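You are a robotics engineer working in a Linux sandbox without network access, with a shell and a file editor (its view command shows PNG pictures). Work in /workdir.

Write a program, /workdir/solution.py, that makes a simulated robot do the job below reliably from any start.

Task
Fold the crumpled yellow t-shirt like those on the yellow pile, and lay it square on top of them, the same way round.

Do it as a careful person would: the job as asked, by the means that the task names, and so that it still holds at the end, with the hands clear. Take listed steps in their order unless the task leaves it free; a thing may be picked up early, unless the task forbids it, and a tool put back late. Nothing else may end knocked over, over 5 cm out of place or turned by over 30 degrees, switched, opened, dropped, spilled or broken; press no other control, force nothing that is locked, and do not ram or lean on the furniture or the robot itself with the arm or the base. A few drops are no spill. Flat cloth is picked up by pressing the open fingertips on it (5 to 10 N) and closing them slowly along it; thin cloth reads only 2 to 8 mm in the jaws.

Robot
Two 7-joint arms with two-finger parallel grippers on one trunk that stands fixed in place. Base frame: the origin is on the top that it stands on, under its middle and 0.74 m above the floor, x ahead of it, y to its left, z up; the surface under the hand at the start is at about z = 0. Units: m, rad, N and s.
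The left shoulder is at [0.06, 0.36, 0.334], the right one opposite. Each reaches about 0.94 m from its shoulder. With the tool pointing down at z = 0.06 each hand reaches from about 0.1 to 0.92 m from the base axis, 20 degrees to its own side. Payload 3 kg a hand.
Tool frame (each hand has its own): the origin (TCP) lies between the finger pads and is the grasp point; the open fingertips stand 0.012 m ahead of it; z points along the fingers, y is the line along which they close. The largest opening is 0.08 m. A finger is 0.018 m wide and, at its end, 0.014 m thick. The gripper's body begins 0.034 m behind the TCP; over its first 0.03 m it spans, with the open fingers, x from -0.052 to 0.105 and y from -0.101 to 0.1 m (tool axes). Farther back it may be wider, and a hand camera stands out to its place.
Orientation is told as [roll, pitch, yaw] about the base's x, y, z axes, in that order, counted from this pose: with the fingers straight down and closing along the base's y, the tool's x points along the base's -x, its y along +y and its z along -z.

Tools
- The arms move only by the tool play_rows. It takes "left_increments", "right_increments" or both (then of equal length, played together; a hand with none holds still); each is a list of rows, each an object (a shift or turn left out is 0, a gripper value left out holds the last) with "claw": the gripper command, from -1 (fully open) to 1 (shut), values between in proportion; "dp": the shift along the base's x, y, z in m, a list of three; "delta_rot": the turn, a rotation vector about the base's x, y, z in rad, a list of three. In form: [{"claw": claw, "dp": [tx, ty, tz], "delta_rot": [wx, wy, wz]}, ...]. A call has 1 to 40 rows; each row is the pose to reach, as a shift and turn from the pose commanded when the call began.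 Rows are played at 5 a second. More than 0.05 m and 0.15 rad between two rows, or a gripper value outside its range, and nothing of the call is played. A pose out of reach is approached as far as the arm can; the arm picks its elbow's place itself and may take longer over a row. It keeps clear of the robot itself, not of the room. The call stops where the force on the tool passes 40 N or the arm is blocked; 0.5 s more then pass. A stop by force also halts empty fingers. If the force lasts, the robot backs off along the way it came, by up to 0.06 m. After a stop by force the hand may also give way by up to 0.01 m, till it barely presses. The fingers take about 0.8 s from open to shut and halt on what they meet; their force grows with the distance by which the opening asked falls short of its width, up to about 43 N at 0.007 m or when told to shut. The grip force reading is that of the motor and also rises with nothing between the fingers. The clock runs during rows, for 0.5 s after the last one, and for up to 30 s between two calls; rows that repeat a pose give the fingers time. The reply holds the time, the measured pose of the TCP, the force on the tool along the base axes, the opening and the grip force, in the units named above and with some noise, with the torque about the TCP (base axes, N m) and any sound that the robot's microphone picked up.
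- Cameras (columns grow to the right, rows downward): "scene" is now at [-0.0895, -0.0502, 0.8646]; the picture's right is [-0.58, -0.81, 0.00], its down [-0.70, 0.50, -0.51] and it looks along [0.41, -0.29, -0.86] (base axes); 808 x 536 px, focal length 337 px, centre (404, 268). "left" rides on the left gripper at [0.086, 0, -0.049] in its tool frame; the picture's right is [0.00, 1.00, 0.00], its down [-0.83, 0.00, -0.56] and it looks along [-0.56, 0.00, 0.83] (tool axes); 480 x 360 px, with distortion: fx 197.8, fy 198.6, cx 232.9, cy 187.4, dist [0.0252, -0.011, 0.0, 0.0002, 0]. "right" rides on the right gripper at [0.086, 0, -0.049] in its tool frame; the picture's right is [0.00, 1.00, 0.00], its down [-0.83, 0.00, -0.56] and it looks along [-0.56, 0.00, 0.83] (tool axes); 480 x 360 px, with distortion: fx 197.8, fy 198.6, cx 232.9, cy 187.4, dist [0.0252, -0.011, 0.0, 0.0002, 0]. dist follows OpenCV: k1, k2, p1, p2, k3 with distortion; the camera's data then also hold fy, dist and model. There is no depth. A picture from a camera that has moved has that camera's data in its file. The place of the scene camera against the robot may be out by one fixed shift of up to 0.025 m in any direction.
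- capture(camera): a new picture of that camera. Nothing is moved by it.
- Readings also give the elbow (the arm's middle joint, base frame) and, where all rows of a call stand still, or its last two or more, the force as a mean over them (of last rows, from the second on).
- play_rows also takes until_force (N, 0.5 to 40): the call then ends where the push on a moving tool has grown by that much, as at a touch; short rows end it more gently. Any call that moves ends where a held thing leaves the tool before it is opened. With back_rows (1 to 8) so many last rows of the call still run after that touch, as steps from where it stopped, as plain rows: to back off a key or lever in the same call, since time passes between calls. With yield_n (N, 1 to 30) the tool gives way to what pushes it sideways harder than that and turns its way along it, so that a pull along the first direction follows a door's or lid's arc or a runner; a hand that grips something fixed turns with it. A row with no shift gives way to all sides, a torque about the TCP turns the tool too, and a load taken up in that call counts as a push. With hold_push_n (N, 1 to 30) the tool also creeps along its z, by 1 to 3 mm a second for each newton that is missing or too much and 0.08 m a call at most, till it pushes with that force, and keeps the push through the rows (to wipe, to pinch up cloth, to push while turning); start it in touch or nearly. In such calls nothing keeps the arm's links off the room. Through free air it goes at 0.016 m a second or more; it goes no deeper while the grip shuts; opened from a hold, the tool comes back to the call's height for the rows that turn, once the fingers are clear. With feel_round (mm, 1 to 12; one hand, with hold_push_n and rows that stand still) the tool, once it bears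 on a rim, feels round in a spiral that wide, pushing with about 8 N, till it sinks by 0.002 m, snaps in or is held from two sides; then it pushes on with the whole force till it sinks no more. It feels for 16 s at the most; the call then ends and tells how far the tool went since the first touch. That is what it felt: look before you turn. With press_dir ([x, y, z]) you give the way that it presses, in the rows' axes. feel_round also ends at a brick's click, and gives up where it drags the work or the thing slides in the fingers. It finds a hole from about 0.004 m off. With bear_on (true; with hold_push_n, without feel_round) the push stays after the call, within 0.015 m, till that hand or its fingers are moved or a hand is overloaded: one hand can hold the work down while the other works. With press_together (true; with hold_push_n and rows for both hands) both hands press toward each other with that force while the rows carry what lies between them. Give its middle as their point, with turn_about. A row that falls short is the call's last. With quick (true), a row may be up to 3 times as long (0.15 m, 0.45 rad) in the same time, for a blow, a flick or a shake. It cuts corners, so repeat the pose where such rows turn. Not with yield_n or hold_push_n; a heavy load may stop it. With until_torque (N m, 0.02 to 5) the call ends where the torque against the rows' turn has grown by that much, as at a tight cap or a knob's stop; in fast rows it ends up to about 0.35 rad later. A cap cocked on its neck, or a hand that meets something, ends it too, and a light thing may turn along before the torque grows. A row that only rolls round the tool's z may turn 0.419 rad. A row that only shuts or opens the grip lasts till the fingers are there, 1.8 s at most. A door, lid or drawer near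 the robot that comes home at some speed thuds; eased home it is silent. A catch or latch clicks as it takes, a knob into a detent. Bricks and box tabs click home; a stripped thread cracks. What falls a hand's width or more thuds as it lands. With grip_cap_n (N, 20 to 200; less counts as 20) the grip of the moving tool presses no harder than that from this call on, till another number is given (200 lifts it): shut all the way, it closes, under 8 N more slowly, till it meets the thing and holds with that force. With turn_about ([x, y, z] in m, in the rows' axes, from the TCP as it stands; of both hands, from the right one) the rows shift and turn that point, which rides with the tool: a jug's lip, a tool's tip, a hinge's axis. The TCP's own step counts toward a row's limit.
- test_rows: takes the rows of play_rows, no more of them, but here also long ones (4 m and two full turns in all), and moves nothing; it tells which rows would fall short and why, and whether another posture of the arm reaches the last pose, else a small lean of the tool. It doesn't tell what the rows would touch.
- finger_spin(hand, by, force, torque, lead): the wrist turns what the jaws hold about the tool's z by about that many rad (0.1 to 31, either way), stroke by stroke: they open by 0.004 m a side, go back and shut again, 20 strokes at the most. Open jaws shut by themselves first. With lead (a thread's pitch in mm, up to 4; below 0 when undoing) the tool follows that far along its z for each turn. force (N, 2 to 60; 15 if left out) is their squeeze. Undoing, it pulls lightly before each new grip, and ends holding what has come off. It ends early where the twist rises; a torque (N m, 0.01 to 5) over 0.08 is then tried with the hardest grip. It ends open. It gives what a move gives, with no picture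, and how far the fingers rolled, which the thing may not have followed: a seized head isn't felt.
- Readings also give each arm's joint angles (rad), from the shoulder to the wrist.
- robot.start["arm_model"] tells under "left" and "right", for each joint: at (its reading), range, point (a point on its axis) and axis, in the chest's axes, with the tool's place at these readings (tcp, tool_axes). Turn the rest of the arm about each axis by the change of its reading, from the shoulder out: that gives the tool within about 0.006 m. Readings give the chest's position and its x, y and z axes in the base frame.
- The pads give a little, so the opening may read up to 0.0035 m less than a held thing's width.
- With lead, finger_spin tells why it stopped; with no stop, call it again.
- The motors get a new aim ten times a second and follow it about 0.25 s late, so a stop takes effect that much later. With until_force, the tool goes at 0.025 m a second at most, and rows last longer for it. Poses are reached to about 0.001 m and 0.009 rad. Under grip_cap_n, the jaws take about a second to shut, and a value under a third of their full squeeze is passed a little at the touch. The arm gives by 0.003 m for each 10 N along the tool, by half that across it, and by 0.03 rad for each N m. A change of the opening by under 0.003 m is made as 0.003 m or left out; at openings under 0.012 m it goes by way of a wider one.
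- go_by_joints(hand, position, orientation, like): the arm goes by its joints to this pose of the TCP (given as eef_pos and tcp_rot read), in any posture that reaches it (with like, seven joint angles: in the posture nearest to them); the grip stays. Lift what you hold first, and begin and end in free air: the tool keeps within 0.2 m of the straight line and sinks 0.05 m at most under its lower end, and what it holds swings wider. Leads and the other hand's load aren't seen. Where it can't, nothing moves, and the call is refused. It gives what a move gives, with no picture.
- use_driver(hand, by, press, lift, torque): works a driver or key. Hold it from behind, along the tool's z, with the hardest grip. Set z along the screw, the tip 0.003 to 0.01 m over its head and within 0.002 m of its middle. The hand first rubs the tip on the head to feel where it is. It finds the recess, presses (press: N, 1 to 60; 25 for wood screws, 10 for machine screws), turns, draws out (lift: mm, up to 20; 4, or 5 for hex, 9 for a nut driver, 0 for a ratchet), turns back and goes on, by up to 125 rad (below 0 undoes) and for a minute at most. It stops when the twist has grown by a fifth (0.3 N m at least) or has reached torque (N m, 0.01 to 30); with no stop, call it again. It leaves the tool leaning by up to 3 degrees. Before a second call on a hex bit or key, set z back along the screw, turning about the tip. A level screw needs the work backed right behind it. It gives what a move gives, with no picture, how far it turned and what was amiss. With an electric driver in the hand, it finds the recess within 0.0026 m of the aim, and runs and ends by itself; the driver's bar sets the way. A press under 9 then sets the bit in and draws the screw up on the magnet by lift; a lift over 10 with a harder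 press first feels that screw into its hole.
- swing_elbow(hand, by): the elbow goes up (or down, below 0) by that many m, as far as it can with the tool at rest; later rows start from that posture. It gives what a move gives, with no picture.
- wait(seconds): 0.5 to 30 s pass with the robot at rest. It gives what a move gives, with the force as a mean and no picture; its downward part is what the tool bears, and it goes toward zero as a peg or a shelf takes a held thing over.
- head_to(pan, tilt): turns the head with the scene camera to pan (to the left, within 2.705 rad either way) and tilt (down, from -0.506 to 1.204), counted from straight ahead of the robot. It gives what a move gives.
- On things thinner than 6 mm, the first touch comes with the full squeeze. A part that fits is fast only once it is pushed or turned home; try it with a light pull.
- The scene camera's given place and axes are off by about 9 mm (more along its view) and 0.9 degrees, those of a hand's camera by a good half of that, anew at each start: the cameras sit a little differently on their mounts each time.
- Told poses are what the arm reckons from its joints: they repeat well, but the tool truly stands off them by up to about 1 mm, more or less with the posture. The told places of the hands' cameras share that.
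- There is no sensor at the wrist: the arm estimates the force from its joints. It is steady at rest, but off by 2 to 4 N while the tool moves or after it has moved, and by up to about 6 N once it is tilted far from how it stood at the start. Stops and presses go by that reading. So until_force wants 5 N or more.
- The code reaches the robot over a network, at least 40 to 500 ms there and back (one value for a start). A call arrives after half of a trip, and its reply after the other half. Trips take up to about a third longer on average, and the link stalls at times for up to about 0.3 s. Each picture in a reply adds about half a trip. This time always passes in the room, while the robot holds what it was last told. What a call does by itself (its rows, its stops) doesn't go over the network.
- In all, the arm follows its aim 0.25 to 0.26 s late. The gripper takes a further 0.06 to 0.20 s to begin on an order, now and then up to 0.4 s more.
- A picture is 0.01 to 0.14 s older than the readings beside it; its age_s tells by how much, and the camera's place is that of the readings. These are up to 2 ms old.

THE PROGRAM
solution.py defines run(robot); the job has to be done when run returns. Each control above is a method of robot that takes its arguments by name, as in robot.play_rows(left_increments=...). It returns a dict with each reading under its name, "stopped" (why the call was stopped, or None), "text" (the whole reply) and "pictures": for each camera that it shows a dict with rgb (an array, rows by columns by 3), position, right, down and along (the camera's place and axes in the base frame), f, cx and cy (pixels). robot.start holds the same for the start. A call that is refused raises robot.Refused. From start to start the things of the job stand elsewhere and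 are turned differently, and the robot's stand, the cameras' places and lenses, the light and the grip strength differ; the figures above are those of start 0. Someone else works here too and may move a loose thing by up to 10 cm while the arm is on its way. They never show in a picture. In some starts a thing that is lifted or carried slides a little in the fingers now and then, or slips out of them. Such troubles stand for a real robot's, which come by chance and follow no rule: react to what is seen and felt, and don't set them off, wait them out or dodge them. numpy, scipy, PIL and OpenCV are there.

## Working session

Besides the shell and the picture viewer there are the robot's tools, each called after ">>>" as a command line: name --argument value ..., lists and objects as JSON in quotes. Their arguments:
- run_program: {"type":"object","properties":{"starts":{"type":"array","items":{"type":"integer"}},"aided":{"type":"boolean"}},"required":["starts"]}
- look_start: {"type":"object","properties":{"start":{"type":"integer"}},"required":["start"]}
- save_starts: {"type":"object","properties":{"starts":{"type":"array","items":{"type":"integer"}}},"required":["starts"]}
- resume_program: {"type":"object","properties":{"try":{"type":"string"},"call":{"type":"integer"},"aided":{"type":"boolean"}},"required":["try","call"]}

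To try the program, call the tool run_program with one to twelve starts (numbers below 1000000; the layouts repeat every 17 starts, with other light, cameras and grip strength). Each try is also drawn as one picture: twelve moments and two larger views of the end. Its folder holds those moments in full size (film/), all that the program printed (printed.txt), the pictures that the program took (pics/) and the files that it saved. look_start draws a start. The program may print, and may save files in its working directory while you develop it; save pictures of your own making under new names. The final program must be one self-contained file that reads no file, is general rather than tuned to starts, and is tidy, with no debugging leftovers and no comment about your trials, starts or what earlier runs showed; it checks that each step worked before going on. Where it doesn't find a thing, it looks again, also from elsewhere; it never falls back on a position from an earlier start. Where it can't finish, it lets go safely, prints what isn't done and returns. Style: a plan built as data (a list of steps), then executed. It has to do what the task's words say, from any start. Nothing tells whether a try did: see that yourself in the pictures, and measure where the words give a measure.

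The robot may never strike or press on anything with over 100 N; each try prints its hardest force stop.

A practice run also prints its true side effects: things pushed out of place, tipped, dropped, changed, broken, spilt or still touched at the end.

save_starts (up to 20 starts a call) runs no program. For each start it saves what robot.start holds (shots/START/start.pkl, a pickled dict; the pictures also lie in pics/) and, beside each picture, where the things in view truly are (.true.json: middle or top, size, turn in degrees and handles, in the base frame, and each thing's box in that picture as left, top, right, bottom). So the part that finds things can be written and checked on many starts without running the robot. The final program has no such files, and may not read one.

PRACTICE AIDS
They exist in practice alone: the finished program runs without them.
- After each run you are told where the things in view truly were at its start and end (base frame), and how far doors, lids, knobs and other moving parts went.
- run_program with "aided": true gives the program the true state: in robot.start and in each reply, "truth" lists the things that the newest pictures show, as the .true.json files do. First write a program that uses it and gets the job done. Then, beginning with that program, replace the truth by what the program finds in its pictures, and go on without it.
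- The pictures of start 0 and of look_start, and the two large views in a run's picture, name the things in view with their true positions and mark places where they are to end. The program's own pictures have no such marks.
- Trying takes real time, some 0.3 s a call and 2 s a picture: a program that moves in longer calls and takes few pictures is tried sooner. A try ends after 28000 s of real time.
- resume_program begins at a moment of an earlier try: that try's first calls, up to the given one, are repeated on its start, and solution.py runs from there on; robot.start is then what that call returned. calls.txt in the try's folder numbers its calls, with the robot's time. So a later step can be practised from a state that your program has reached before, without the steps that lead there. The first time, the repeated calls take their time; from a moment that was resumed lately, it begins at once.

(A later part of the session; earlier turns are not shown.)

```bash
cd /workdir && sed -n 420,702p src/job.py
```

```text
def first_fold(job):
    """How far the crease is off the fold line, from the hem to the neck, and how much it bows."""
    drape, cloth = job.drape, job.sight.cloth
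    out, side = drape.table_axes[1], -np.sign(drape.values[4])
    seam = [edge_near(cloth, drape.on_table(np.array([down, side * HALF_WIDTH])), out) for down in (0.40, 0.31, 0.22)]
    crease = [edge_near(cloth, xy - (HALF_WIDTH + FOLD_LINE) * out, -out) for xy in seam]
    offsets = np.append((np.array(seam) - crease) @ out - HALF_WIDTH, abs(drape.in_crease([SHOULDER_GRIP, 0.0])[1]))
    ends = drape.on_table(np.array([[HEM_GRIP, -side * FOLD_LINE], [SHOULDER_GRIP, -side * FOLD_LINE]]))
    return offsets - FOLD_LINE, np.ptp([edge_near(cloth, xy, -out) @ out for xy in np.linspace(*ends, 9)[1:-1]])


def first_fold_is_good(job):
    if job.drape_error > 0.005 or area_of(job.sight.printed) > 0.0003 or abs(job.drape.cut_axes[0, 0]) < 0.98:
        return False
    offsets, bow = first_fold(job)
    overhang = outline_of(job.sight.cloth)[:, 0].max() - job.edge
    return np.abs(offsets).max() < 0.011 and bow < 0.012 and overhang > 0.01


def fold_first_side(job):
    """Drapes the shirt by the ends of a side fold's line, turning it over each time, till it lies true and face down.

    Only the outer line leaves the folded side on top."""
    for _ in range(5):
        xy, outer = fold_line_grips(job)
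        pinch_pair(job, xy)
        spread(job, np.linalg.norm(xy[0] - xy[1]) + 0.014)
        if outer and first_fold_is_good(job):
            return
    raise Setback("the first fold doesn't come out straight")


def fold_second_side(job):
    """Turns the far side over by its hem corner and its sleeve, which juts over the table's edge."""
    arms, cloth, drape = job.arms, job.sight.cloth, job.drape
    out, side = drape.table_axes[1], -np.sign(drape.values[4])
    corner, armpit = drape.on_table(np.array([[0.41, side * 0.136], [0.13, side * 0.136]]))
    to_hem = np.array([0.0, np.sign(corner[1] - armpit[1])])
    hem_hand = hand_at(to_hem[1])
    sleeve_hand = OTHER[hem_hand]
    hem = edge_near(cloth, edge_near(cloth, corner + 0.02 * to_hem, to_hem) + 0.02 * (out - to_hem), out)
    outline = outline_of(cloth)
    sleeve = np.array([outline[:, 0].max(), outline[outline[:, 0] > outline[:, 0].max() - 0.008, 1].mean()])
    radii = {hand: (point - edge_near(cloth, np.array([drape.values[0], y]), -out)) @ out - FOLDED_WIDTH
             for hand, point, y in ((hem_hand, hem, hem[1]), (sleeve_hand, sleeve, armpit[1]))}
    clip = Pose((job.edge + 0.017, sleeve[1]), 0.007, INWARD_YAW[sleeve_hand], -1.0 * OUTWARD)
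    arms.to({sleeve_hand: clip.shifted(0.033 * OUTWARD, 0.113)}, speed=0.5, opening={sleeve_hand: 0.05})
    arms.to({sleeve_hand: clip.shifted(0.028 * OUTWARD, 0.005)}).rest(0.2).to({sleeve_hand: clip}, speed=0.1).rest(0.2).go()
    require(arms.shut([sleeve_hand], 0.0), "the fingers missed the sleeve")
    pinch(job, {hem_hand: pinch_pose(hem_hand, hem - 0.006 * out, out, 0.7 * INWARD_YAW[hem_hand])})
    start = dict(arms.goal)
    for share in np.linspace(0.0, 1.0, 9)[1:]:
        poses = {}
        for hand, point, short in ((hem_hand, hem, 0.008), (sleeve_hand, sleeve, 0.02)):
            hinge = point - radii[hand] * out
            radius = (1 - share) * ((start[hand].xy - hinge) @ out) + share * (radii[hand] - short)
            z = (1 - share) * start[hand].z + share * 0.026 + 0.85 * radius * math.sin(math.pi * share)
            lean = max(0.0, 1 - 2 * share) * start[hand].lean + max(0.0, 2 * share - 1) * 0.3 * out
            poses[hand] = Pose(hinge + radius * math.cos(math.pi * share) * out, z, start[hand].yaw, lean)
        arms.to(poses, speed=0.12)
    job.drape, job.frame = None, Frame(None, to_hem, None, None)
    arms.rest(0.2).go()
    arms.rest(0.2, dict.fromkeys(HANDS, 0.03))
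    arms.to({hand: Pose(pose.xy - 0.02 * out, 0.10, pose.yaw) for hand, pose in arms.goal.items()}, speed=0.2)
    job.arms.retire(HANDS)


def check_folded(job, length, z):
    require(job.frame, "the shirt has come unfolded")
    frame, jutting, missing = job.measure(job.frame.axis, z)
    require(abs(frame.length - length) < 0.022 and abs(frame.width - FOLDED_WIDTH) < 0.018, "the folded shirt is the wrong size")
    require(jutting < 0.014 and missing < 0.035, "the folded shirt isn't square")


def check_strip(job):
    check_folded(job, 0.425, 0.007)


def check_bundle(job):
    check_folded(job, 0.215, 0.012)


def drag(job, moves):
    """Slides the folded shirt over the table under open fingertips; moves holds each hand's first and last pose."""
    arms = job.arms
    arms.to({hand: first.at(0.09) for hand, (first, _) in moves.items()}, speed=0.5, opening=dict.fromkeys(moves, 0.08))
    arms.to({hand: first.at(0.035) for hand, (first, _) in moves.items()}, speed=0.2).rest(0.4).go()
    job.confirm_unmoved()
    arms.to({hand: first.at(0.008) for hand, (first, _) in moves.items()}, speed=0.05).play(until_force=5)
    turn = max(abs(last.yaw - first.yaw) for first, last in moves.values())
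    arms.to({hand: last.at(arms.goal[hand].z) for hand, (_, last) in moves.items()}, speed=0.1, rows=math.ceil(turn / 0.09) + 1)
    arms.rest(0.2).to({hand: last.at(0.12) for hand, (_, last) in moves.items()}, speed=0.3)
    job.arms.retire(HANDS)


def shift_strip(job):
    """Slides the strip outward where it lies too near the robot for a hand to pass along it."""
    strip = job.frame
    shift = (0.29 - strip.centre[0]) * OUTWARD
    if shift[0] > 0.02:
        places = {hand: strip.centre + [0.0, 0.125 * SIDE[hand]] for hand in HANDS}
        drag(job, {hand: (Pose(xy, 0.0, 0.0), Pose(xy + shift, 0.0, 0.0)) for hand, xy in places.items()})
        check_strip(job)


def end_of(job):
    """The middle of the folded shirt's forward end, and half its width there."""
    frame, cloth, aside = job.frame, job.sight.cloth, across(job.frame.axis)
    sides = [edge_near(cloth, frame.point(frame.length / 2 - 0.03, way * 0.09), way * aside) for way in (1, -1)]
    middle, half = (sides[0] + sides[1]) / 2, (sides[0] - sides[1]) @ aside / 2
    corners = [edge_near(cloth, middle + way * (half - 0.02) * aside + 0.02 * frame.axis, frame.axis) for way in (1, -1)]
    return middle + frame.axis * np.min((corners - middle) @ frame.axis), half


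def fold_hem(job):
    """Takes the strip by both corners of the hem and lays them on its shoulders."""
    arms, to_hem = job.arms, job.frame.axis
    hem, half = end_of(job)
    out = across(to_hem) * np.sign(across(to_hem)[0])
    outer = hand_at(to_hem[1])

    def in_line(middle, z, half, lean=0.0):
        return {outer: Pose(middle + half * out, z, heading(out), lean * to_hem - 0.6 * out),
                OTHER[outer]: Pose(middle - half * out, z, heading(out), lean * to_hem)}

    hem, over = hem - 0.009 * to_hem, in_line(hem - 0.009 * to_hem, 0.12, half - 0.016)
    arms.to({outer: over[outer].shifted(0.05 * out + 0.04 * to_hem, 0.02)}, speed=0.5)
    pinch(job, over, tips_z=0.002)
    half, height, top = half - 0.013, job.frame.length / 2 - 0.025, hem - 0.06 * to_hem
    arms.to(in_line(hem + 0.03 * to_hem, 0.12, half), speed=0.15).to(in_line(hem + 0.045 * to_hem, height + 0.025, half), speed=0.15)
    arms.to(in_line(top, height, half), speed=0.15).rest(0.4).go(HANDS)
    cloth = job.look((outer,), 0.005).cloth
    shoulders = [edge_near(cloth, top - 0.21 * to_hem + way * 0.05 * out, -to_hem, 0.09) for way in (1, -1)]
    reach = (top - np.mean(shoulders, axis=0)) @ to_hem - 0.05
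    for angle in np.linspace(0.0, math.pi / 2, 6)[1:]:
        arms.to(in_line(top - reach * math.sin(angle) * to_hem, 0.04 + (height - 0.04) * math.cos(angle), half,
                        0.45 * math.sin(angle)), speed=0.12)
    arms.rest(0.2).go()
    job.frame = Frame(None, -to_hem, None, None)
    arms.rest(0.4, dict.fromkeys(HANDS, 0.03)).by(HANDS, -0.035 * to_hem, 0.005, speed=0.1).by([outer], 0.04 * out, 0.075, speed=0.3)
    arms.to({outer: Pose((0.45, 0.12 * SIDE[outer]), 0.2, -0.5 * SIDE[outer])}, speed=0.4)
    arms.by([OTHER[outer]], 0.06 * out, 0.1, speed=0.3)
    job.arms.retire(HANDS)


# ---------------------------------------------------------------- laying it on the pile

def slide_to_edge(job):
    """Turns and slides the folded shirt till its open end juts straight over the table's edge."""
    for _ in range(4):
        bundle = job.frame
        turn, goal = heading(bundle.axis), np.array([job.edge + OVERHANG - bundle.length / 2, 0.0])
        if abs(turn) < 0.05 and abs(goal[0] - bundle.centre[0]) < 0.008 and abs(bundle.centre[1]) < 0.03:
            return
        hand = "left" if turn < 0 else "right"
        job.frame = bundle._replace(axis=OUTWARD)
        drag(job, {hand: (Pose(bundle.centre, 0.0, turn), Pose(goal, 0.0, 0.0))})
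        check_bundle(job)
    raise Setback("the folded shirt doesn't slide into place")


def abreast(middle, axis, z, half, pitch=0.0):
    """Both hands side by side and closing along axis, their wrists leaning apart as far as each arm needs."""
    poses = {}
    for hand in HANDS:
        position = np.append(middle + SIDE[hand] * half * across(axis), z)
        choices = [Pose.of(position, Rotation.from_rotvec([0.0, 0.0, heading(axis)])
                           * Rotation.from_euler("zxy", [INWARD_YAW[hand], -SIDE[hand] * splay, pitch]), INWARD_YAW[hand])
                   for splay in np.arange(0.3, 0.95, 0.02)]
        poses[hand] = choices[easiest(hand, position, np.array([pose.lean for pose in choices]))]
    return poses


def lay_on_pile(job):
    """Takes the open end by both corners, hangs the fold on the pile's far edge and lays the rest down toward the robot."""
    arms, pile, top = job.arms, job.pile, job.pile_top
    check_bundle(job)
    bundle = job.frame
    end, half = bundle.point(bundle.length / 2), bundle.width / 2 - 0.018
    grip = end - bundle.axis * (end[0] - job.edge - 0.016 - half * abs(bundle.axis[1])) / bundle.axis[0]
    require(0.012 < (end - grip) @ bundle.axis < 0.045, "the folded shirt doesn't jut over the edge as it should")
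    hang = (grip - bundle.point(-bundle.length / 2)) @ bundle.axis
    arms.to(abreast(grip + 0.02 * OUTWARD, bundle.axis, 0.14, half + 0.04, 1.0), speed=0.5, opening=dict.fromkeys(HANDS, 0.07))
    arms.to(abreast(grip + 0.045 * OUTWARD, bundle.axis, 0.025, half, 1.0)).rest(0.2)
    arms.to(abreast(grip, bundle.axis, 0.011, half, 1.0), speed=0.1).rest(0.2).go()
    require(arms.shut(HANDS, 0.07), "the fingers missed the folded shirt")
    half, height = half + 0.002, top + hang + 0.035
    start, finish = pile.point(FOLDED_LENGTH / 2 + 0.012), pile.point(-0.04)
    arms.to(abreast(grip - 0.02 * OUTWARD, bundle.axis, 0.08, half, 0.9), speed=0.15)
    arms.to(abreast(grip - 0.08 * OUTWARD, bundle.axis, height, half, 0.2), speed=0.15).rest(0.2)
    arms.to(abreast(np.array([0.46, 0.4 * start[1]]), pile.axis, height, half), speed=0.2)
    arms.to(abreast(start + 0.005 * pile.axis, pile.axis, height, half), speed=0.2).rest(1.0).go(HANDS)
    for share in np.linspace(0.0, 1.0, 5):
        arms.to(abreast(start + share * (finish - start), pile.axis, top + (1 - share) * (hang + 0.008) + share * 0.06, half), speed=0.1)
    arms.rest(0.2).play()
    require(all(arms.holds(hand) and arms.goal[hand].z < top + 0.085 for hand in HANDS), "the shirt couldn't be laid down")
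    job.on_pile, job.frame = True, None
    arms.rest(1.0, dict.fromkeys(HANDS, 0.07))
    arms.to({hand: pose.shifted((0.0, 0.05 * SIDE[hand]), 0.03) for hand, pose in arms.goal.items()}, speed=0.15).play()
    arms.by(HANDS, 0.05 * OUTWARD, 0.08, speed=0.3).to({OTHER[job.near]: resting(OTHER[job.near])}, speed=0.5).go()


def smooth_collar(job):
    """Strokes the collar end flat with the open fingertips."""
    arms, hand, pile = job.arms, job.near, job.pile
    for aside in (0.025, -0.025):
        stroke = Pose(pile.point(-0.015, aside), job.pile_top + 0.036, heading(pile.axis), -0.8 * pile.axis)
        arms.to({hand: stroke.shifted(0.015 * pile.axis, 0.045)}, speed=0.4, opening={hand: 0.08}).to({hand: stroke}, speed=0.15).go()
        arms.by([hand], -0.1 * pile.axis, speed=0.08).play()
        arms.by([hand], z=0.045, speed=0.15)


def check_pile(job):
    pile = job.pile
    view, laid, to_sea = search_folded_shirt(job, job.pile_top + LAID_HEIGHT, round_pile(job))
    cloth = blobs(ndimage.binary_fill_holes(view.map(job.pile_top + 0.006).cloth & paint(pile.corners(0.1))), 0.0)[0]
    outline = outline_of(cloth)
    offset = np.abs([(laid.centre - pile.point(0.005)) @ way for way in (pile.axis, across(pile.axis))]).max()
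    turn = abs(wrap(heading(to_sea) - heading(job.pile_print)))
    require(offset < 0.018 and turn < 0.14 and pile.outside(outline).max() < 0.02, "the shirt doesn't lie square on the pile")
    require(fit_frame(cloth, pile.axis).outside(outline).max() < 0.012, "a part of the shirt sticks out")


def clear_hands(job):
    job.arms.retire(HANDS)


# ---------------------------------------------------------------- the plan

# After a setback the plan goes on from one of the step's fallbacks, taking them in turn.
Step = namedtuple("Step", "name action fallbacks")

PLAN = [
    Step("survey the table", survey, [survey]),
    Step("find the pile", find_pile, [find_pile, survey]),
    Step("take a badly laid shirt off the pile", take_off_pile, [take_off_pile]),
    Step("make room beside the pile", make_room, [make_room, open_out]),
    Step("open the shirt out", open_out, [open_out, make_room]),
    Step("lay it flat", lay_flat, [open_out]),
    Step("fold in the first side", fold_first_side, [open_out, make_room]),
    Step("fold in the second side", fold_second_side, [open_out]),
    Step("check the side folds", check_strip, [open_out]),
    Step("give the hands room along the strip", shift_strip, [check_strip, open_out]),
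    Step("fold the hem up to the shoulders", fold_hem, [check_strip, open_out]),
    Step("check the folded shirt", check_bundle, [open_out]),
    Step("slide it to the table's edge", slide_to_edge, [check_bundle, open_out]),
    Step("bring the pile within reach of both hands", fetch_pile, [fetch_pile]),
    Step("lay the shirt on the pile", lay_on_pile, [check_bundle, take_off_pile]),
    Step("smooth the collar", smooth_collar, [smooth_collar, check_pile]),
    Step("check the pile", check_pile, [smooth_collar, take_off_pile]),
]
WIND_UP = [
    Step("put the pile back in its place", return_pile, [return_pile]),
    Step("clear the hands", clear_hands, [clear_hands]),
]


def execute(job, plan, patience):
    """Runs a plan, bearing with that many setbacks; returns the names of the steps that aren't done."""
    actions, setbacks, index = [step.action for step in plan], Counter(), 0
    troubles = (Setback, job.robot.Refused)
    while index < len(plan):
        step = plan[index]
        try:
            step.action(job)
            index += 1
        except troubles as trouble:
            print("Couldn't %s: %s" % (step.name, trouble))
            try:
                put_down(job)
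            except troubles as trouble:
                print("Couldn't clear the hands: %s" % trouble)
            if sum(setbacks.values()) >= patience:
                break
            index = actions.index(step.fallbacks[setbacks[step.name] % len(step.fallbacks)])
            setbacks[step.name] += 1
    return [step.name for step in plan[index:]]


def run(robot):
    job = Job(robot)
    undone = execute(job, PLAN, patience=14) + execute(job, WIND_UP, patience=3)
    print("Not done: " + "; ".join(undone) if undone else "The shirt lies folded on the pile.")
```

```bash
cd /workdir && cat src/vision.py src/shirt.py
```

```text
# ---------------------------------------------------------------- pictures and maps

CELL = 0.002
MAP_LOW = np.array([-0.02, -0.80])
MAP_SHAPE = (320, 900)
MAP_XY = MAP_LOW + CELL * np.stack(np.indices(MAP_SHAPE), axis=-1)


def disc(radius):
    size = 2 * round(radius / CELL) + 1
    return cv2.getStructuringElement(cv2.MORPH_ELLIPSE, (size, size))


def grow(mask, radius):
    return cv2.dilate(mask.astype(np.uint8), disc(radius)) > 0


def shrink(mask, radius):
    return cv2.erode(mask.astype(np.uint8), disc(radius)) > 0


def blobs(mask, least_area):
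    """The connected parts of a mask, largest first."""
    count, labels, stats, _ = cv2.connectedComponentsWithStats(mask.astype(np.uint8))
    order = sorted(range(1, count), key=lambda k: -stats[k, cv2.CC_STAT_AREA])
    return [labels == k for k in order if stats[k, cv2.CC_STAT_AREA] * CELL ** 2 >= least_area]


def area_of(mask):
    return float(mask.sum()) * CELL ** 2


def paint(polygon):
    mask = np.zeros(MAP_SHAPE, np.uint8)
    cells = (np.asarray(polygon) - MAP_LOW) / CELL
    cv2.fillPoly(mask, [np.round(8 * cells[:, ::-1]).astype(np.int32)], 1, shift=3)
    return mask > 0


def sample(field, points):
    cells = (np.asarray(points) - MAP_LOW) / CELL
    return ndimage.map_coordinates(field, np.moveaxis(cells, -1, 0), order=1, mode="nearest")


def outline_of(mask):
    contours, _ = cv2.findContours(mask.astype(np.uint8), cv2.RETR_EXTERNAL, cv2.CHAIN_APPROX_NONE)
    return MAP_LOW + CELL * max(contours, key=len)[:, 0, ::-1]


def tips_of(mask):
    """The outline of a mask, and how blunt it is at each point: 0.25 at a square corner, 0.5 on a straight edge."""
    outline, kernel = outline_of(mask), disc(0.03).astype(np.float32)
    return outline, sample(cv2.filter2D(mask.astype(np.float32), -1, kernel / kernel.sum()), outline)


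def tip_axis(mask, tip):
    xy = MAP_XY[mask]
    return unit(tip - xy[np.linalg.norm(xy - tip, axis=1) < 0.04].mean(0))


def edge_near(mask, point, out, reach=0.04):
    """Where a line through the point leaves the mask in the direction out."""
    steps = np.arange(-reach, reach, 0.0005)
    inside = sample(cv2.GaussianBlur(mask.astype(np.float32), (0, 0), 1.0), point + np.outer(steps, out)) > 0.5
    leaving = steps[:-1][inside[:-1] & ~inside[1:]]
    require(len(leaving), "an edge of the shirt isn't where it should be")
    return point + leaving[np.abs(leaving).argmin()] * out


class Frame(namedtuple("Frame", "centre axis length width")):
    """A level rectangle whose length lies along axis."""

    def point(self, along, aside=0.0):
        return self.centre + along * self.axis + aside * across(self.axis)

    def corners(self, margin=0.0):
        return np.array([self.point(along * (self.length / 2 + margin), aside * (self.width / 2 + margin))
                         for along, aside in ((1, 1), (1, -1), (-1, -1), (-1, 1))])

    def outside(self, points):
        """How far points lie outside; below 0 inside."""
        local = (points - self.centre) @ np.column_stack([self.axis, across(self.axis)])
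        return (np.abs(local) - [self.length / 2, self.width / 2]).max(-1)


def fit_frame(mask, toward):
    """The rectangle that most of a mask's outline follows, with its axis near a given direction."""
    outline = outline_of(mask)
    centre, _, degrees = cv2.minAreaRect(outline.astype(np.float32))
    angle = wrap(math.radians(degrees), heading(toward), math.pi / 2)
    sizes = [np.ptp(outline @ direction(angle + turn)) for turn in (0.0, math.pi / 2)]

    def frame_for(values):
        return Frame(values[:2], direction(values[2]), *values[3:])

    return frame_for(optimize.least_squares(lambda values: frame_for(values).outside(outline) + CELL / 2, [*centre, angle, *sizes],
                                            loss="soft_l1", f_scale=0.002, x_scale=[1, 1, 8, 1, 1]).x)


class View:
    """One picture with its camera; mount is the camera's error (shift, turn) in its own axes."""

    def __init__(self, name, picture, mount=np.zeros(6)):
        self.name, self.picture = name, picture
        told = np.column_stack([picture["right"], picture["down"], picture["along"]])
        self.axes = told @ Rotation.from_rotvec(mount[3:]).as_matrix()
        self.place = np.asarray(picture["position"], float) + told @ mount[:3]
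        self.focal = np.array([picture["f"], picture.get("fy", picture["f"])])
        self.centre = np.array([picture["cx"], picture["cy"]])
        self.radial = picture.get("dist", [0.0, 0.0])[:2]

    def swell(self, ray):
        square = np.minimum((ray ** 2).sum(-1, keepdims=True), 3.0)
        return 1.0 + self.radial[0] * square + self.radial[1] * square ** 2

    def pixels(self, xy, z):
        local = (xy - self.place[:2]) @ self.axes[:2] + (z - self.place[2]) * self.axes[2]
        ray = local[..., :2] / np.maximum(local[..., 2:], 1e-3)
        return self.centre + self.focal * ray * self.swell(ray)

    def ground(self, pixels, z):
        seen = ray = (pixels - self.centre) / self.focal
        for _ in range(3):
            ray = seen / self.swell(ray)
        sight = ray @ self.axes[:, :2].T + self.axes[:, 2]
        return self.place[:2] + sight[..., :2] * (z - self.place[2]) / sight[..., 2:]

    def map(self, z):
        """The picture redrawn from above on a level plane."""
        return Colours(self.picture["rgb"], self.pixels(MAP_XY, z))


def chroma(rgb):
    log = np.log(rgb + 8.0)
    return log[..., 0] - log[..., 1], log[..., 2] - log[..., 1], log.mean(-1)


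class Colours:
    """A picture sampled at a grid of pixels and sorted by colour, measured against the table's blue."""

    def __init__(self, rgb, pixels):
        rgb = cv2.GaussianBlur(rgb.astype(np.float32), (0, 0), 0.6)
        red, blue, _ = chroma(rgb[::3, ::3])
        bluish = (blue - red > 0.25) & (blue > 0.1)
        usable = bluish.sum() > 200
        table_red, table_blue = (np.median(red[bluish]), np.median(blue[bluish])) if usable else (-0.18, 0.25)
        pixels = pixels.astype(np.float32)
        self.seen = ((pixels > 1) & (pixels < np.array(rgb.shape[1::-1]) - 2)).all(-1)
        self.rgb = cv2.remap(rgb, pixels[..., 0], pixels[..., 1], cv2.INTER_LINEAR)
        red, blue, self.light = chroma(self.rgb)
        red, blue = red - table_red, blue - table_blue
        off_grey = red + 0.7 * blue
        self.table = self.seen & (np.abs(off_grey) < 0.08) & (blue > -0.11)
        self.yellow = self.seen & (blue < -0.5) & ((red > 0.08) | (self.rgb[..., 0] > 245)) & (off_grey < -0.11)
        self.sun = self.seen & (red > 0.45) & (blue < -0.7) & (red + blue > -0.33)
        self.sea = self.seen & (off_grey < -0.11) & (red < 0.03) & (blue > -0.3)
        self.floor = self.seen & (off_grey > 0.12) & (blue > -0.58)
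        self.cloth = self.seen & ((off_grey < -0.11) | (blue < -0.7) & (red > 0.3))

    def prints(self):
        """The middle of each whole sun that is printed on a shirt, with the direction from it to the sea below."""
        for sun in blobs(self.sun, 0.0008):
            middle = MAP_XY[sun].mean(0)
            for sea in blobs(self.sea & grow(sun, 0.09), 0.002)[:1]:
                yield middle, unit(MAP_XY[sea].mean(0) - middle)

    def grain(self):
        """The table's fine mottling, and where it is clearly visible."""
        weight = shrink(cv2.medianBlur(self.table.astype(np.uint8), 5), 0.008).astype(np.float32)

        def smooth(sigma):
            return cv2.GaussianBlur(self.light * weight, (0, 0), sigma) / (cv2.GaussianBlur(weight, (0, 0), sigma) + 1e-4)

        return np.clip(smooth(1.2) - smooth(4.0), -0.012, 0.012) * weight, weight


def match_grain(first, second, reach):
    """Pairs of map points at which two maps show the same patch of table."""
    (grain_a, weight_a), (grain_b, weight_b) = first, second
    half, pairs = 22, []
    edge = half + reach
    grain_b = np.pad(grain_b, edge)
    cover = cv2.blur(weight_a * weight_b, (2 * half + 1, 2 * half + 1))
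    for i in range(half, MAP_SHAPE[0] - half, half):
        for j in range(half, MAP_SHAPE[1] - half, half):
            if cover[i, j] < 0.7:
                continue
            score = cv2.matchTemplate(grain_b[i:i + 2 * edge + 1, j:j + 2 * edge + 1],
                                      grain_a[i - half:i + half + 1, j - half:j + half + 1], cv2.TM_CCOEFF_NORMED)
            r, c = np.unravel_index(score.argmax(), score.shape)
            if score[r, c] < 0.35 or not (0 < r < 2 * reach and 0 < c < 2 * reach):
                continue
            fine = [0.5 * (before - after) / (before - 2 * peak + after - 1e-9)
                    for before, peak, after in (score[r - 1:r + 2, c], score[r, c - 1:c + 2])]
            pairs.append([MAP_XY[i, j], MAP_XY[i, j] + CELL * (np.array([r, c]) + fine - reach)])
    return np.array(pairs).reshape(-1, 2, 2)


def calibrate(shots):
    """Finds the mount errors under which all pictures show the table's grain at the same places."""
    names = ("scene",) + HANDS
    spread = np.array([[0.015] * 3 + [0.012] * 3] + [[0.004] * 3 + [0.007] * 3] * 2)
    mounts = np.zeros((3, 6))

    def views_for(values):
        return [View(name, picture, values[names.index(name)]) for name, picture in shots]

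    def gaps(values, matches):
        views = views_for(values)
        return np.concatenate([views[a].ground(pixels_a, 0.0) - views[b].ground(pixels_b, 0.0)
                               for a, b, pixels_a, pixels_b in matches])

    def misfit(scaled, matches, slack):
        gap = gaps(scaled.reshape(3, 6) * spread, matches) / slack
        return np.concatenate([(gap / np.sqrt(1.0 + (gap ** 2).sum(1, keepdims=True) / 4.0)).ravel(), scaled])

    agreeing = 0
    for reach, slacks in ((30, (0.02, 0.008, 0.003)), (5, (0.0015,))):
        views = views_for(mounts)
        grains = [view.map(0.0).grain() for view in views]
        matches = []
        for b in range(len(views)):
            for a in range(b):
                if views[a].name != "scene" or views[b].name != "scene":
                    pairs = match_grain(grains[a], grains[b], reach)
                    matches.append((a, b, views[a].pixels(pairs[:, 0], 0.0), views[b].pixels(pairs[:, 1], 0.0)))
        for slack in slacks:
            mounts = spread * optimize.least_squares(misfit, (mounts / spread).ravel(), args=(matches, slack),
                                                     max_nfev=15).x.reshape(3, 6)
        agreeing = int((np.linalg.norm(gaps(mounts, matches), axis=1) < 0.003).sum())
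    return dict(zip(names, mounts)), agreeing


# ---------------------------------------------------------------- the shirt's cut

# Points of the flat shirt are (down from the neck line, across from the middle), in m.
HALF_CUT = [(0.014, 0.0), (0.0, 0.049), (0.046, 0.163), (0.099, 0.246), (0.189, 0.197), (0.178, 0.158), (0.430, 0.156)]
CUT = np.array(HALF_CUT + [(down, -side) for down, side in HALF_CUT[:0:-1]])
CUT_LOW, CUT_CELL = np.array([-0.2, -0.45]), 0.001


def cut_distances():
    inside = np.zeros((820, 900), np.uint8)
    cv2.fillPoly(inside, [np.round((CUT - CUT_LOW) / CUT_CELL)[:, ::-1].astype(np.int32)], 1)
    return CUT_CELL * (ndimage.distance_transform_edt(1 - inside) - ndimage.distance_transform_edt(inside))


CUT_DISTANCE = cut_distances()


def outside_cut(points):
    """How far points of the shirt's plane lie outside its outline; below 0 inside."""
    cells = np.moveaxis((points - CUT_LOW) / CUT_CELL, -1, 0)
    return ndimage.map_coordinates(CUT_DISTANCE, cells, order=1, mode="nearest")


def along_outline(polygon, step):
    ends = np.roll(polygon, -1, axis=0)
    return np.vstack([np.linspace(a, b, max(1, round(np.linalg.norm(b - a) / step)), endpoint=False)
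                      for a, b in zip(polygon, ends)])


class Drape:
    """The shirt lying doubled: its crease as (x, y, heading) on the table and as (down, across, heading) in the cut.

    On the table the cloth lies to the left of the crease."""

    def __init__(self, values):
        self.values = np.asarray(values, float)
        self.table_axes, self.cut_axes = (np.array([direction(angle), across(direction(angle))]) for angle in self.values[2::3])

    def in_crease(self, points):
        """Points of the cut as (along the crease, to its left)."""
        return (np.asarray(points) - self.values[3:5]) @ self.cut_axes.T

    def on_table(self, points):
        local = self.in_crease(points)
        return self.values[:2] + np.stack([local[..., 0], np.abs(local[..., 1])], -1) @ self.table_axes

    def in_cut(self, xy, half):
        return self.values[3:5] + ((xy - self.values[:2]) @ self.table_axes.T * [1.0, half]) @ self.cut_axes

    def outside(self, xy):
        within = np.minimum(outside_cut(self.in_cut(xy, 1.0)), outside_cut(self.in_cut(xy, -1.0)))
        return np.maximum(within, (self.values[:2] - xy) @ self.table_axes[1])


def drapes_between(ends, toward):
    """The drapes that a shirt can have which was held by its outline at two points and lies toward a third."""
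    middle, along, span = (ends[0] + ends[1]) / 2, unit(ends[0] - ends[1]), np.linalg.norm(ends[0] - ends[1])
    along = along * np.sign((toward - middle) @ across(along))
    edge = along_outline(CUT, 0.02)
    return [Drape([*middle, heading(along), *((a + b) / 2), heading(a - b) + turn])
            for a in edge[edge[:, 1] >= 0] for b in edge for turn in (0.0, math.pi)
            if -0.005 < np.linalg.norm(a - b) - span < 0.06]


def drape_with(points, xy):
    """The drape whose crease lies clear of the shirt, and which has two points of its cut near two of the table."""
    turn = heading(xy[0] - xy[1]) - heading(points[0] - points[1])
    return Drape([*(xy.mean(0) - 0.35 * direction(turn + math.pi / 2)), turn, *(points.mean(0) - [0.0, 0.35]), 0.0])


def fit_drape(cloth, bare, guesses, flat=False):
    """The drape near one of the guesses that best explains cloth and bare table, and its mean error in m."""
    rim = MAP_XY[cloth & ~shrink(cloth, CELL) & grow(bare, 0.008)]
    known = ((cloth | bare) & grow(cloth, 0.12))[::4, ::4]
    xy, covered = MAP_XY[::4, ::4][known], cloth[::4, ::4][known]

    def changed(drape, by):
        return Drape(drape.values + [*(by[0] * drape.table_axes[1]), *by[1:], *np.zeros(5 - len(by))])

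    def mismatch(drape):
        return np.count_nonzero((drape.outside(xy) < 0) != covered)

    def gaps(by, guess):
        drape = changed(guess, by)
        outside = drape.outside(xy)
        return np.concatenate([drape.outside(rim), np.where((outside < 0) != covered, outside, 0.0)])

    if not guesses or len(rim) < 50:
        return None, math.inf
    scales = np.array([0.01, 0.05, 0.01] + ([] if flat else [0.01, 0.05]))
    best, guess = min(((optimize.least_squares(gaps, 0.0 * scales, args=(guess,), loss="soft_l1", f_scale=0.004,
                                               x_scale=scales, max_nfev=25), guess)
                       for guess in sorted(guesses, key=mismatch)[:8]), key=lambda fit: fit[0].cost)
    return changed(guess, best.x), float(np.abs(best.fun).sum() / len(rim))
```

```bash
cd /workdir && cat src/dev.py src/exp.py build.sh; ls runs | tail -20; cat tools/dbg.py 2>/dev/null || cat dbg.py; cat t_end.py 2>/dev/null || cat tools/t_end.py
```

```text
# ================================================================ DEVELOPMENT WRAPPER (not part of the final build)
import os, re, pickle, time, traceback, functools
START = int(re.search(r'start(\d+)', os.getcwd()).group(1)) if 'start' in os.getcwd() else -1
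np.set_printoptions(precision=4, suppress=True)
def log(*a):
    with open('log.txt', 'a') as f: _print(*a, file=f)
_print = print
def print(*a): _print(*a); log('!!', *a)
class Log:
    def __init__(self, robot):
        self._r = robot; self.start = robot.start; self.Refused = robot.Refused; self.t0 = time.time(); self.n = 0; self.last = 0; self.clock = 0
    def __getattr__(self, name):
        f = getattr(self._r, name)
        def g(**kw):
            try: res = f(**kw)
            except self.Refused as e:
                self.n += 1; log(f'#{self.n} {name} REFUSED {e}'); raise
            self.n += 1
            if name != 'capture': self.last = self.n; self.clock = res.get('clock')
            s = f"#{self.n} {name} {kw.get('camera','')} real {time.time()-self.t0:.0f} clock {res.get('clock')} {res.get('stopped') or ''}"
            if 'clock' in res:
                for h in HANDS:
                    if name != 'play_rows' or h + '_increments' in kw:
                        s += f"\n      {h[0]} {res[h+'_eef_pos']} {res[h+'_tcp_rot']} F{res[h+'_ft_force']} w{res[h+'_width']} g{res[h+'_gripper_force']}"
                        s += f"\n        q{h[0]} {res[h+'_joint angles']}"
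                extra = [l for l in res['text'].split('\n') if not l.startswith(('left', 'right', 'chest', 'clock', 'head'))]
                if extra: s += '\n      ' + str(extra)
            log(s)
            return res
        return g
D = dict(n=0, rgb=None, im=None, step='', first=None)
def _cell(p): return ((np.asarray(p) - MAP_LOW) / CELL)[..., ::-1]
def _save():
    im = D['im'][::-1, ::-1].copy(); c = int(899 - _cell([0, D['y']])[0]); c = int(np.clip(c, 170, 730))
    im = im[20:290, c-170:c+170].copy()
    cv2.putText(im, f"{START}/{D['n']} {D['step']}", (2, 12), 0, .42, (0, 255, 255)); cv2.putText(im, D['text'], (2, 264), 0, .42, (0, 255, 255))
    cv2.imwrite(f"dbg{D['n']:02d}.png", im)
def draw(rgb, mask=None, y=0.0):
    D['im'] = np.clip(rgb, 0, 255).astype(np.uint8)[..., ::-1].copy(); D['n'] += 1; D['text'] = ''; D['y'] = y
    if mask is not None: D['im'][grow(mask, CELL) & ~mask] = (255, 0, 255)
    _save()
def mark(pts=(), lines=(), text=''):
    for l in lines: cv2.polylines(D['im'], [np.round(_cell(l)).astype(np.int32)], True, (0, 255, 0), 1)
    for p in pts: cv2.circle(D['im'], tuple(int(v) for v in _cell(p)), 2, (0, 0, 255), -1)
    D['text'] += text + ' '; _save()
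    if text: log('  >', text)
def after(owner, name):
    def deco(hook):
        f = owner[name] if isinstance(owner, dict) else getattr(owner, name)
        @functools.wraps(f)
        def g(*a, **k):
            r = f(*a, **k); hook(r, *a, **k); return r
        owner.__setitem__(name, g) if isinstance(owner, dict) else setattr(owner, name, g)
    return deco
G = globals()
@after(View, 'map')
def _(r, *a):
    D['rgb'] = r.rgb
    if D['first'] is None: D['first'] = r.rgb
_look = Job.look
def look(self, *a, **k):
    D['first'] = None; r = _look(self, *a, **k); draw(D['first'], r.cloth, float(MAP_XY[r.cloth][:, 1].mean())); return r
Job.look = look
@after(G, 'fit_drape')
def _(r, *a):
    if r[0] is not None: mark(lines=[r[0].on_table(along_outline(CUT, 0.01))], text=f'e{r[1]:.4f}')
@after(G, 'first_fold')
def _(r, job): mark(text=f'{r[0].round(3)} bow {r[1]:.3f} oh {outline_of(job.sight.cloth)[:, 0].max() - job.edge:.3f}')
@after(Job, 'measure')
def _(r, *a): mark(lines=[r[0].corners()], text=f'{r[0].length:.3f}x{r[0].width:.3f} +{r[1]:.3f} -{r[2]:.3f} {math.degrees(heading(r[0].axis)):.1f}'); log('   centre', r[0].centre)
@after(G, 'calibrate')
def _(r, *a): log('  > agreeing', r[1])
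@after(G, 'search_folded_shirt')
def _(r, job, z, places):
    draw(D['rgb'], None, r[1].centre[1]); mark(lines=[(job.pile or r[1]).corners() if job.on_pile else r[1].corners()], text=f'{r[1].centre.round(3)} {math.degrees(heading(r[1].axis)):.1f} sea {math.degrees(heading(r[2])):.1f}')
_pinch = pinch
def pinch(job, poses, *a, **k):
    mark([p.xy for p in poses.values()]); return _pinch(job, poses, *a, **k)
def _wrap(step):
    def action(job):
        D['step'] = step.action.__name__; log(f'== {step.action.__name__} after call {job.robot.last} clock {job.robot.clock}')
        pickle.dump(({k: v for k, v in job.__dict__.items() if k not in ('robot', 'arms', 'sight', 'drape', 'pile', 'frame')},
                     {k: getattr(job, k) and tuple(getattr(job, k)) for k in ('sight', 'pile', 'frame')}, job.drape and job.drape.values, job.edge), open(f'job_{job.robot.last:03d}_{D["step"]}.pkl', 'wb'))
        if job.mounts: pickle.dump(job.mounts, open('mounts.pkl', 'wb'))
        if D['step'] in STOP_AT: raise SystemExit
        step.action(job)
    return action
def load_job(robot, path):
    job = Job(Log(robot)); plain, tuples, drape, job.arms.table_edge = pickle.load(open('/workdir/runs/' + path, 'rb')); job.__dict__.update(plain)
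    for k, c in (('sight', Sight), ('pile', Frame), ('frame', Frame)): setattr(job, k, tuples[k] and c(*tuples[k]))
    job.drape = None if drape is None else Drape(drape); draw(np.zeros(MAP_SHAPE + (3,)))
    return job
def wrapped(plan, first=None):
    w = {s.action: _wrap(s) for s in plan}; steps = [Step(s.name, w[s.action], [w[f] for f in s.fallbacks]) for s in plan]
    if first: steps.insert(0, Step('jump', lambda job: require(False, 'jump'), [w[G[first]]]))
    return steps
RESUME, STOP_AT, PATIENCE, FIRST = None, (), 4, None
def run(robot):
    try:
        if RESUME:
            job = load_job(robot, RESUME); first = FIRST or re.search(r'job_\d+_(\w+)\.pkl', RESUME).group(1); pd = G['put_down']
            G['put_down'] = lambda job: G.__setitem__('put_down', pd)
        else: job, first = Job(Log(robot)), None
        undone = execute(job, wrapped(PLAN, first), PATIENCE) + execute(job, wrapped(WIND_UP), 3)
        print('undone', undone)
    except SystemExit: pass
    except Exception: log(traceback.format_exc()); raise
def probe(job, label):
    arms = job.arms; part, arms.queue = arms.queue[:40], []; arms.goal = dict(arms.aim)
    rows = {h + '_increments': r for h in HANDS for r in [arms.rows_for(h, part)] if r}
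    try: t = job.robot._r.test_rows(**rows)['text']
    except Exception as e: t = 'REFUSED ' + str(e)
    log('PROBE', label, len(part), t.replace('\n', ' | ')[:420]); return t
PATIENCE = 7
cd /workdir && cat src/motion.py src/vision.py src/shirt.py src/job.py > solution.py
[ "$1" = final ] || cat src/dev.py src/exp.py >> solution.py
037_start29
037_start33
038_start25
039_start25
040_start25
041_start25
042_start25
043_start25
044_start34
044_start35
044_start36
044_start38
044_start42
044_start49
045_start37
045_start39
045_start43
045_start50
045_start51
045_start53
import sys,glob
sys.path.insert(0,'/workdir/tools')
from vis import *
import re,os; os.system('rm -f /workdir/pics/o.png')
n=int(sys.argv[1]); only=[int(x) for x in sys.argv[2].split(',')] if len(sys.argv)>2 and sys.argv[2]!='-' else None
lo=int(sys.argv[3]) if len(sys.argv)>3 else 0; hi=int(sys.argv[4]) if len(sys.argv)>4 else 999
runs=sorted(glob.glob(f'/workdir/runs/{n:03d}_*'),key=lambda r:int(re.search(r'start(\d+)',r).group(1)))
ims=[]
for r in runs:
    if only and int(re.search(r'start(\d+)',r).group(1)) not in only: continue
    fs=sorted(glob.glob(r+'/dbg*.png'))[lo:hi]
    for f in fs:
        im=cv2.imread(f)
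        if im.shape[1]==900:
            t=im[:20,195:575].copy(); im=im[:270,335:715].copy(); im[-20:]=t
        ims.append(im)
im=tile(ims,max(1,min(len(ims),1900//max(i.shape[1] for i in ims))))
cv2.imwrite('/workdir/pics/o.png',im)
import sys,pickle,glob,re; sys.path.insert(0,'/workdir/tools')
from vis import *
for f in ('motion','vision','shirt','job'): exec(open(f'/workdir/src/{f}.py').read())
ims=[]
for r in sys.argv[1:]:
    for pk in sorted(glob.glob(f'/workdir/runs/{r}/job_*_check_pile.pkl')):
        plain,t,_,_=pickle.load(open(pk,'rb')); pile=Frame(*t['pile']); n=int(re.search(r'job_(\d+)',pk).group(1))
        log=open(f'/workdir/runs/{r}/log.txt').read(); k=log[:log.index(f'== check_pile after call {n} ')].count('capture left')
        f=sorted(glob.glob(f'/workdir/runs/{r}/pics/*_left.png')); f=f[len(f)-log.count('capture left')+k]
        v=View('left',load(f),plain['mounts']['left']); top=plain['pile_top']
        laid,sea=folded_shirt(v,top+LAID_HEIGHT); m=v.map(top+0.006)
        cloth=blobs(ndimage.binary_fill_holes(m.cloth&paint(pile.corners(0.1))),0.0)[0]; o=outline_of(cloth)
        loc=(o-pile.centre)@np.column_stack([pile.axis,across(pile.axis)]); own=fit_frame(cloth,pile.axis)
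        print(r,'beyond pile: near %.3f far %.3f right %.3f left %.3f'%(-loc[:,0].min()-.1145,loc[:,0].max()-.1145,-loc[:,1].min()-.0945,loc[:,1].max()-.0945),
              'own %.3f x %.3f stray %.3f'%(own.length,own.width,own.outside(o).max()), 'print',laid and (laid.centre-pile.centre).round(3), laid and round(math.degrees(heading(sea)-heading(plain['pile_print'])),1))
        xs=np.arange(.16,-.16,-.0008); ys=np.arange(.14,-.14,-.0008); G=pile.centre+xs[:,None,None]*pile.axis+ys[None,:,None]*across(pile.axis)
        uv=v.pixels(G,top+.006).astype(np.float32); im=cv2.remap(np.ascontiguousarray(v.picture['rgb'][...,::-1]),uv[...,0],uv[...,1],cv2.INTER_CUBIC)
        for mg,c in((0,(0,160,0)),(.015,(0,0,255))): cv2.rectangle(im,(int((.14-.0945-mg)/.0008),int((.16-.1145-mg)/.0008)),(int((.14+.0945+mg)/.0008),int((.16+.1145+mg)/.0008)),c,1)
        cv2.putText(im,f'{r} #{n}',(4,14),0,.5,(0,255,255)); ims.append(im)
cv2.imwrite('/workdir/pics/o.png',tile(ims,min(5,len(ims))))
```

```bash
cd /workdir && awk '/^== return_pile/{f=1} f' runs/045_start51/log.txt | cut -c1-220 | head -90; echo ......; awk '/^== make_room/{f=1} /^== open_out/{f=0} f' runs/045_start51/log.txt | cut -c1-220 | head -60
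```

```text
== return_pile after call 299 clock 794.8
#301 wait  real 3320 clock 796.4 
      l [0.3727, 0.3691, 0.2998] [-0.005, 0.551, -0.009] F[-3.3, -1.3, 1.4] w0.08 g0.1
        ql [0.541, -0.375, -0.531, 2.459, -0.136, 1.566, 0.126]
      r [0.3997, -0.3004, 0.2594] [0.004, -0.002, 1.572] F[-0.2, 0.4, 0.2] w0.0704 g0.0
        qr [0.279, -0.541, -0.113, 2.798, -0.072, 0.885, -1.344]
      ['stops so far: 9, the hardest at 40 N']
#302 capture left real 3321 clock None 
  > [0.275 0.369] 3.5 sea 7.0
#303 play_rows  real 3338 clock 800.6 
      l [0.2868, 0.4894, 0.0168] [0.0, 0.501, 1.567] F[-2.2, 0.2, -0.3] w0.0 g30.4
        ql [0.295, 0.405, -0.81, 2.782, 1.182, 0.794, -0.096]
      ['stops so far: 9, the hardest at 40 N']
#304 play_rows  real 3388 clock 808.9 
      l [0.2656, 0.3076, 0.0342] [0.469, 0.485, 1.687] F[-2.4, -0.3, 3.6] w0.0 g30.2
        ql [0.724, 0.236, -0.646, 2.89, 0.988, 0.813, 0.667]
      ['stops so far: 9, the hardest at 40 N']
#305 play_rows  real 3392 clock 812.5 
      l [0.3536, 0.2023, 0.2998] [0.0, 0.552, -0.002] F[-3.4, -0.7, 2.2] w0.0797 g0.1
        ql [1.087, -0.375, -0.67, 2.443, 0.028, 1.489, 0.499]
      ['stops so far: 9, the hardest at 40 N']
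#306 capture left real 3393 clock None 
  > [0.262 0.184] -2.2 sea 3.0
#307 play_rows  real 3395 clock 816.7 
      l [0.3089, 0.0639, 0.0171] [-0.002, 0.499, -1.574] F[-0.5, -0.4, 1.3] w0.0 g27.8
        ql [1.428, 0.476, -0.422, 2.443, -0.11, 0.691, -0.468]
      ['stops so far: 9, the hardest at 40 N']
#308 play_rows  real 3400 clock 819.0 
      l [0.3002, 0.0976, 0.0167] [-0.002, 0.499, -1.574] F[-0.9, 0.0, 0.7] w0.0 g27.3
        ql [1.428, 0.429, -0.449, 2.548, -0.154, 0.628, -0.454]
      ['stops so far: 9, the hardest at 40 N']
#309 play_rows  real 3406 clock 822.6 
      l [0.353, 0.2029, 0.3] [-0.002, 0.548, -0.003] F[-3.8, -2.5, 0.4] w0.08 g0.0
        ql [1.117, -0.391, -0.696, 2.447, 0.014, 1.487, 0.511]
      ['stops so far: 9, the hardest at 40 N']
#310 capture left real 3407 clock None 
  > [0.263 0.184] -2.2 sea 3.3
#311 play_rows  real 3409 clock 826.8 
      l [0.3101, 0.0637, 0.017] [-0.002, 0.503, -1.573] F[0.2, 0.2, -0.4] w0.0 g29.9
        ql [1.429, 0.48, -0.424, 2.438, -0.106, 0.695, -0.469]
      ['stops so far: 9, the hardest at 40 N']
#312 play_rows  real 3413 clock 829.1 
      l [0.301, 0.0977, 0.0168] [-0.002, 0.503, -1.573] F[-1.4, 0.5, 0.0] w0.0 g30.1
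        ql [1.454, 0.436, -0.471, 2.546, -0.131, 0.63, -0.468]
      ['stops so far: 9, the hardest at 40 N']
#313 play_rows  real 3419 clock 832.8 
      l [0.354, 0.2024, 0.3002] [-0.005, 0.553, -0.007] F[-1.9, -1.7, 1.0] w0.0797 g0.1
        ql [1.138, -0.391, -0.719, 2.442, 0.012, 1.491, 0.511]
      ['stops so far: 9, the hardest at 40 N']
#314 capture left real 3420 clock None 
  > [0.263 0.185] -2.3 sea 2.5
#315 play_rows  real 3422 clock 836.9 
      l [0.3097, 0.0648, 0.0169] [-0.005, 0.501, -1.58] F[-0.5, 0.2, 1.1] w0.0 g27.3
        ql [1.449, 0.482, -0.442, 2.443, -0.091, 0.691, -0.487]
      ['stops so far: 9, the hardest at 40 N']
#316 play_rows  real 3426 clock 839.0 
      l [0.3015, 0.0982, 0.017] [-0.005, 0.501, -1.578] F[-1.2, 0.4, 1.4] w0.0 g26.7
        ql [1.478, 0.443, -0.492, 2.546, -0.11, 0.628, -0.492]
      ['stops so far: 9, the hardest at 40 N']
#317 play_rows  real 3433 clock 842.7 
      l [0.3541, 0.2023, 0.2993] [0.002, 0.553, -0.002] F[-2.4, -2.3, 2.1] w0.0797 g0.0
        ql [1.164, -0.396, -0.742, 2.442, 0.003, 1.491, 0.525]
      ['stops so far: 9, the hardest at 40 N']
#318 capture left real 3434 clock None 
  > [0.263 0.185] -2.2 sea 2.9
!! Couldn't put the pile back in its place: the pile doesn't go where it is pushed
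#319 play_rows  real 3437 clock 845.4 
      l [0.3541, 0.2024, 0.2993] [0.002, 0.553, -0.002] F[-2.4, -2.3, 2.1] w0.0496 g0.1
        ql [1.164, -0.396, -0.742, 2.442, 0.002, 1.491, 0.525]
      r [0.4, -0.3011, 0.2592] [0.004, -0.002, 1.572] F[-0.9, 1.6, 1.6] w0.0506 g0.1
        qr [0.279, -0.541, -0.115, 2.8, -0.072, 0.885, -1.346]
      ['stops so far: 9, the hardest at 40 N']
#320 wait  real 3438 clock 846.5 
      l [0.3541, 0.2024, 0.2993] [0.002, 0.553, -0.002] F[-2.4, -2.2, 2.1] w0.0496 g0.0
        ql [1.164, -0.396, -0.742, 2.442, 0.002, 1.491, 0.525]
      r [0.4, -0.301, 0.2592] [0.004, -0.002, 1.572] F[-0.9, 1.6, 1.4] w0.0506 g0.0
        qr [0.279, -0.541, -0.115, 2.8, -0.073, 0.885, -1.346]
      ['stops so far: 9, the hardest at 40 N']
#321 play_rows  real 3440 clock 848.8 
      l [0.3997, 0.3001, 0.2608] [-0.002, -0.002, -1.58] F[-1.1, -1.7, 1.9] w0.0496 g0.1
        ql [1.129, -0.887, -0.956, 2.742, -0.764, 1.15, -0.806]
      r [0.3999, -0.3011, 0.2602] [0.004, -0.004, 1.572] F[-0.8, 1.6, 0.6] w0.0506 g0.1
        qr [0.279, -0.543, -0.115, 2.798, -0.072, 0.887, -1.346]
      ['stops so far: 9, the hardest at 40 N']
#322 go_by_joints  real 3443 clock 851.1 
      l [0.4003, 0.2999, 0.2598] [0.003, 0.003, -1.574] F[-1.8, -0.3, 1.3] w0.0496 g0.0
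        ql [0.185, -0.539, -0.009, 2.801, -0.01, 0.878, -1.391]
      r [0.3999, -0.3012, 0.2602] [0.004, -0.002, 1.572] F[-0.8, 1.5, 1.0] w0.0506 g0.0
        qr [0.279, -0.543, -0.115, 2.798, -0.073, 0.887, -1.344]
      ['stops so far: 9, the hardest at 40 N']
......
== make_room after call 11 clock 12.6
#13 play_rows  real 24 clock 17.1 
      l [0.2247, 0.0817, 0.0175] [0.002, 0.499, -1.567] F[0.0, 1.4, 0.9] w0.0 g19.2
        ql [0.75, 0.37, 0.311, 2.594, -0.534, 0.723, -0.003]
#14 play_rows  real 41 clock 25.6 
      l [0.2756, 0.2661, 0.0176] [-0.084, 0.497, -1.588] F[-0.7, 0.0, 0.2] w0.0 g19.3
        ql [0.494, 0.229, 0.003, 2.885, -0.88, 0.522, -0.195]
#15 play_rows  real 47 clock 29.2 
      l [0.405, 0.3704, 0.3004] [-0.002, 0.553, -0.002] F[-2.7, -0.5, 1.7] w0.0797 g0.1
        ql [0.166, -0.223, -0.182, 2.361, -0.038, 1.555, 0.01]
#16 capture left real 48 clock None 
  > [0.273 0.369] 4.4 sea 5.3
#17 play_rows  real 51 clock 31.7 
      l [0.3997, 0.2999, 0.26] [0.0, 0.004, -1.574] F[-1.6, 0.6, 1.1] w0.0797 g0.0
        ql [0.442, -0.559, -0.279, 2.796, -0.194, 0.895, -1.248]
#18 go_by_joints  real 53 clock 33.0 
      l [0.4, 0.3002, 0.2603] [-0.002, 0.002, -1.567] F[-0.1, 0.2, 1.7] w0.0797 g0.0
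        ql [0.187, -0.539, -0.014, 2.798, -0.012, 0.885, -1.384]
      r [0.3999, -0.2998, 0.26] [-0.001, 0.003, 1.567] F[0.9, 1.5, 0.7] w0.08 g0.1
        qr [0.106, -0.541, 0.073, 2.8, 0.044, 0.881, -1.426]
```

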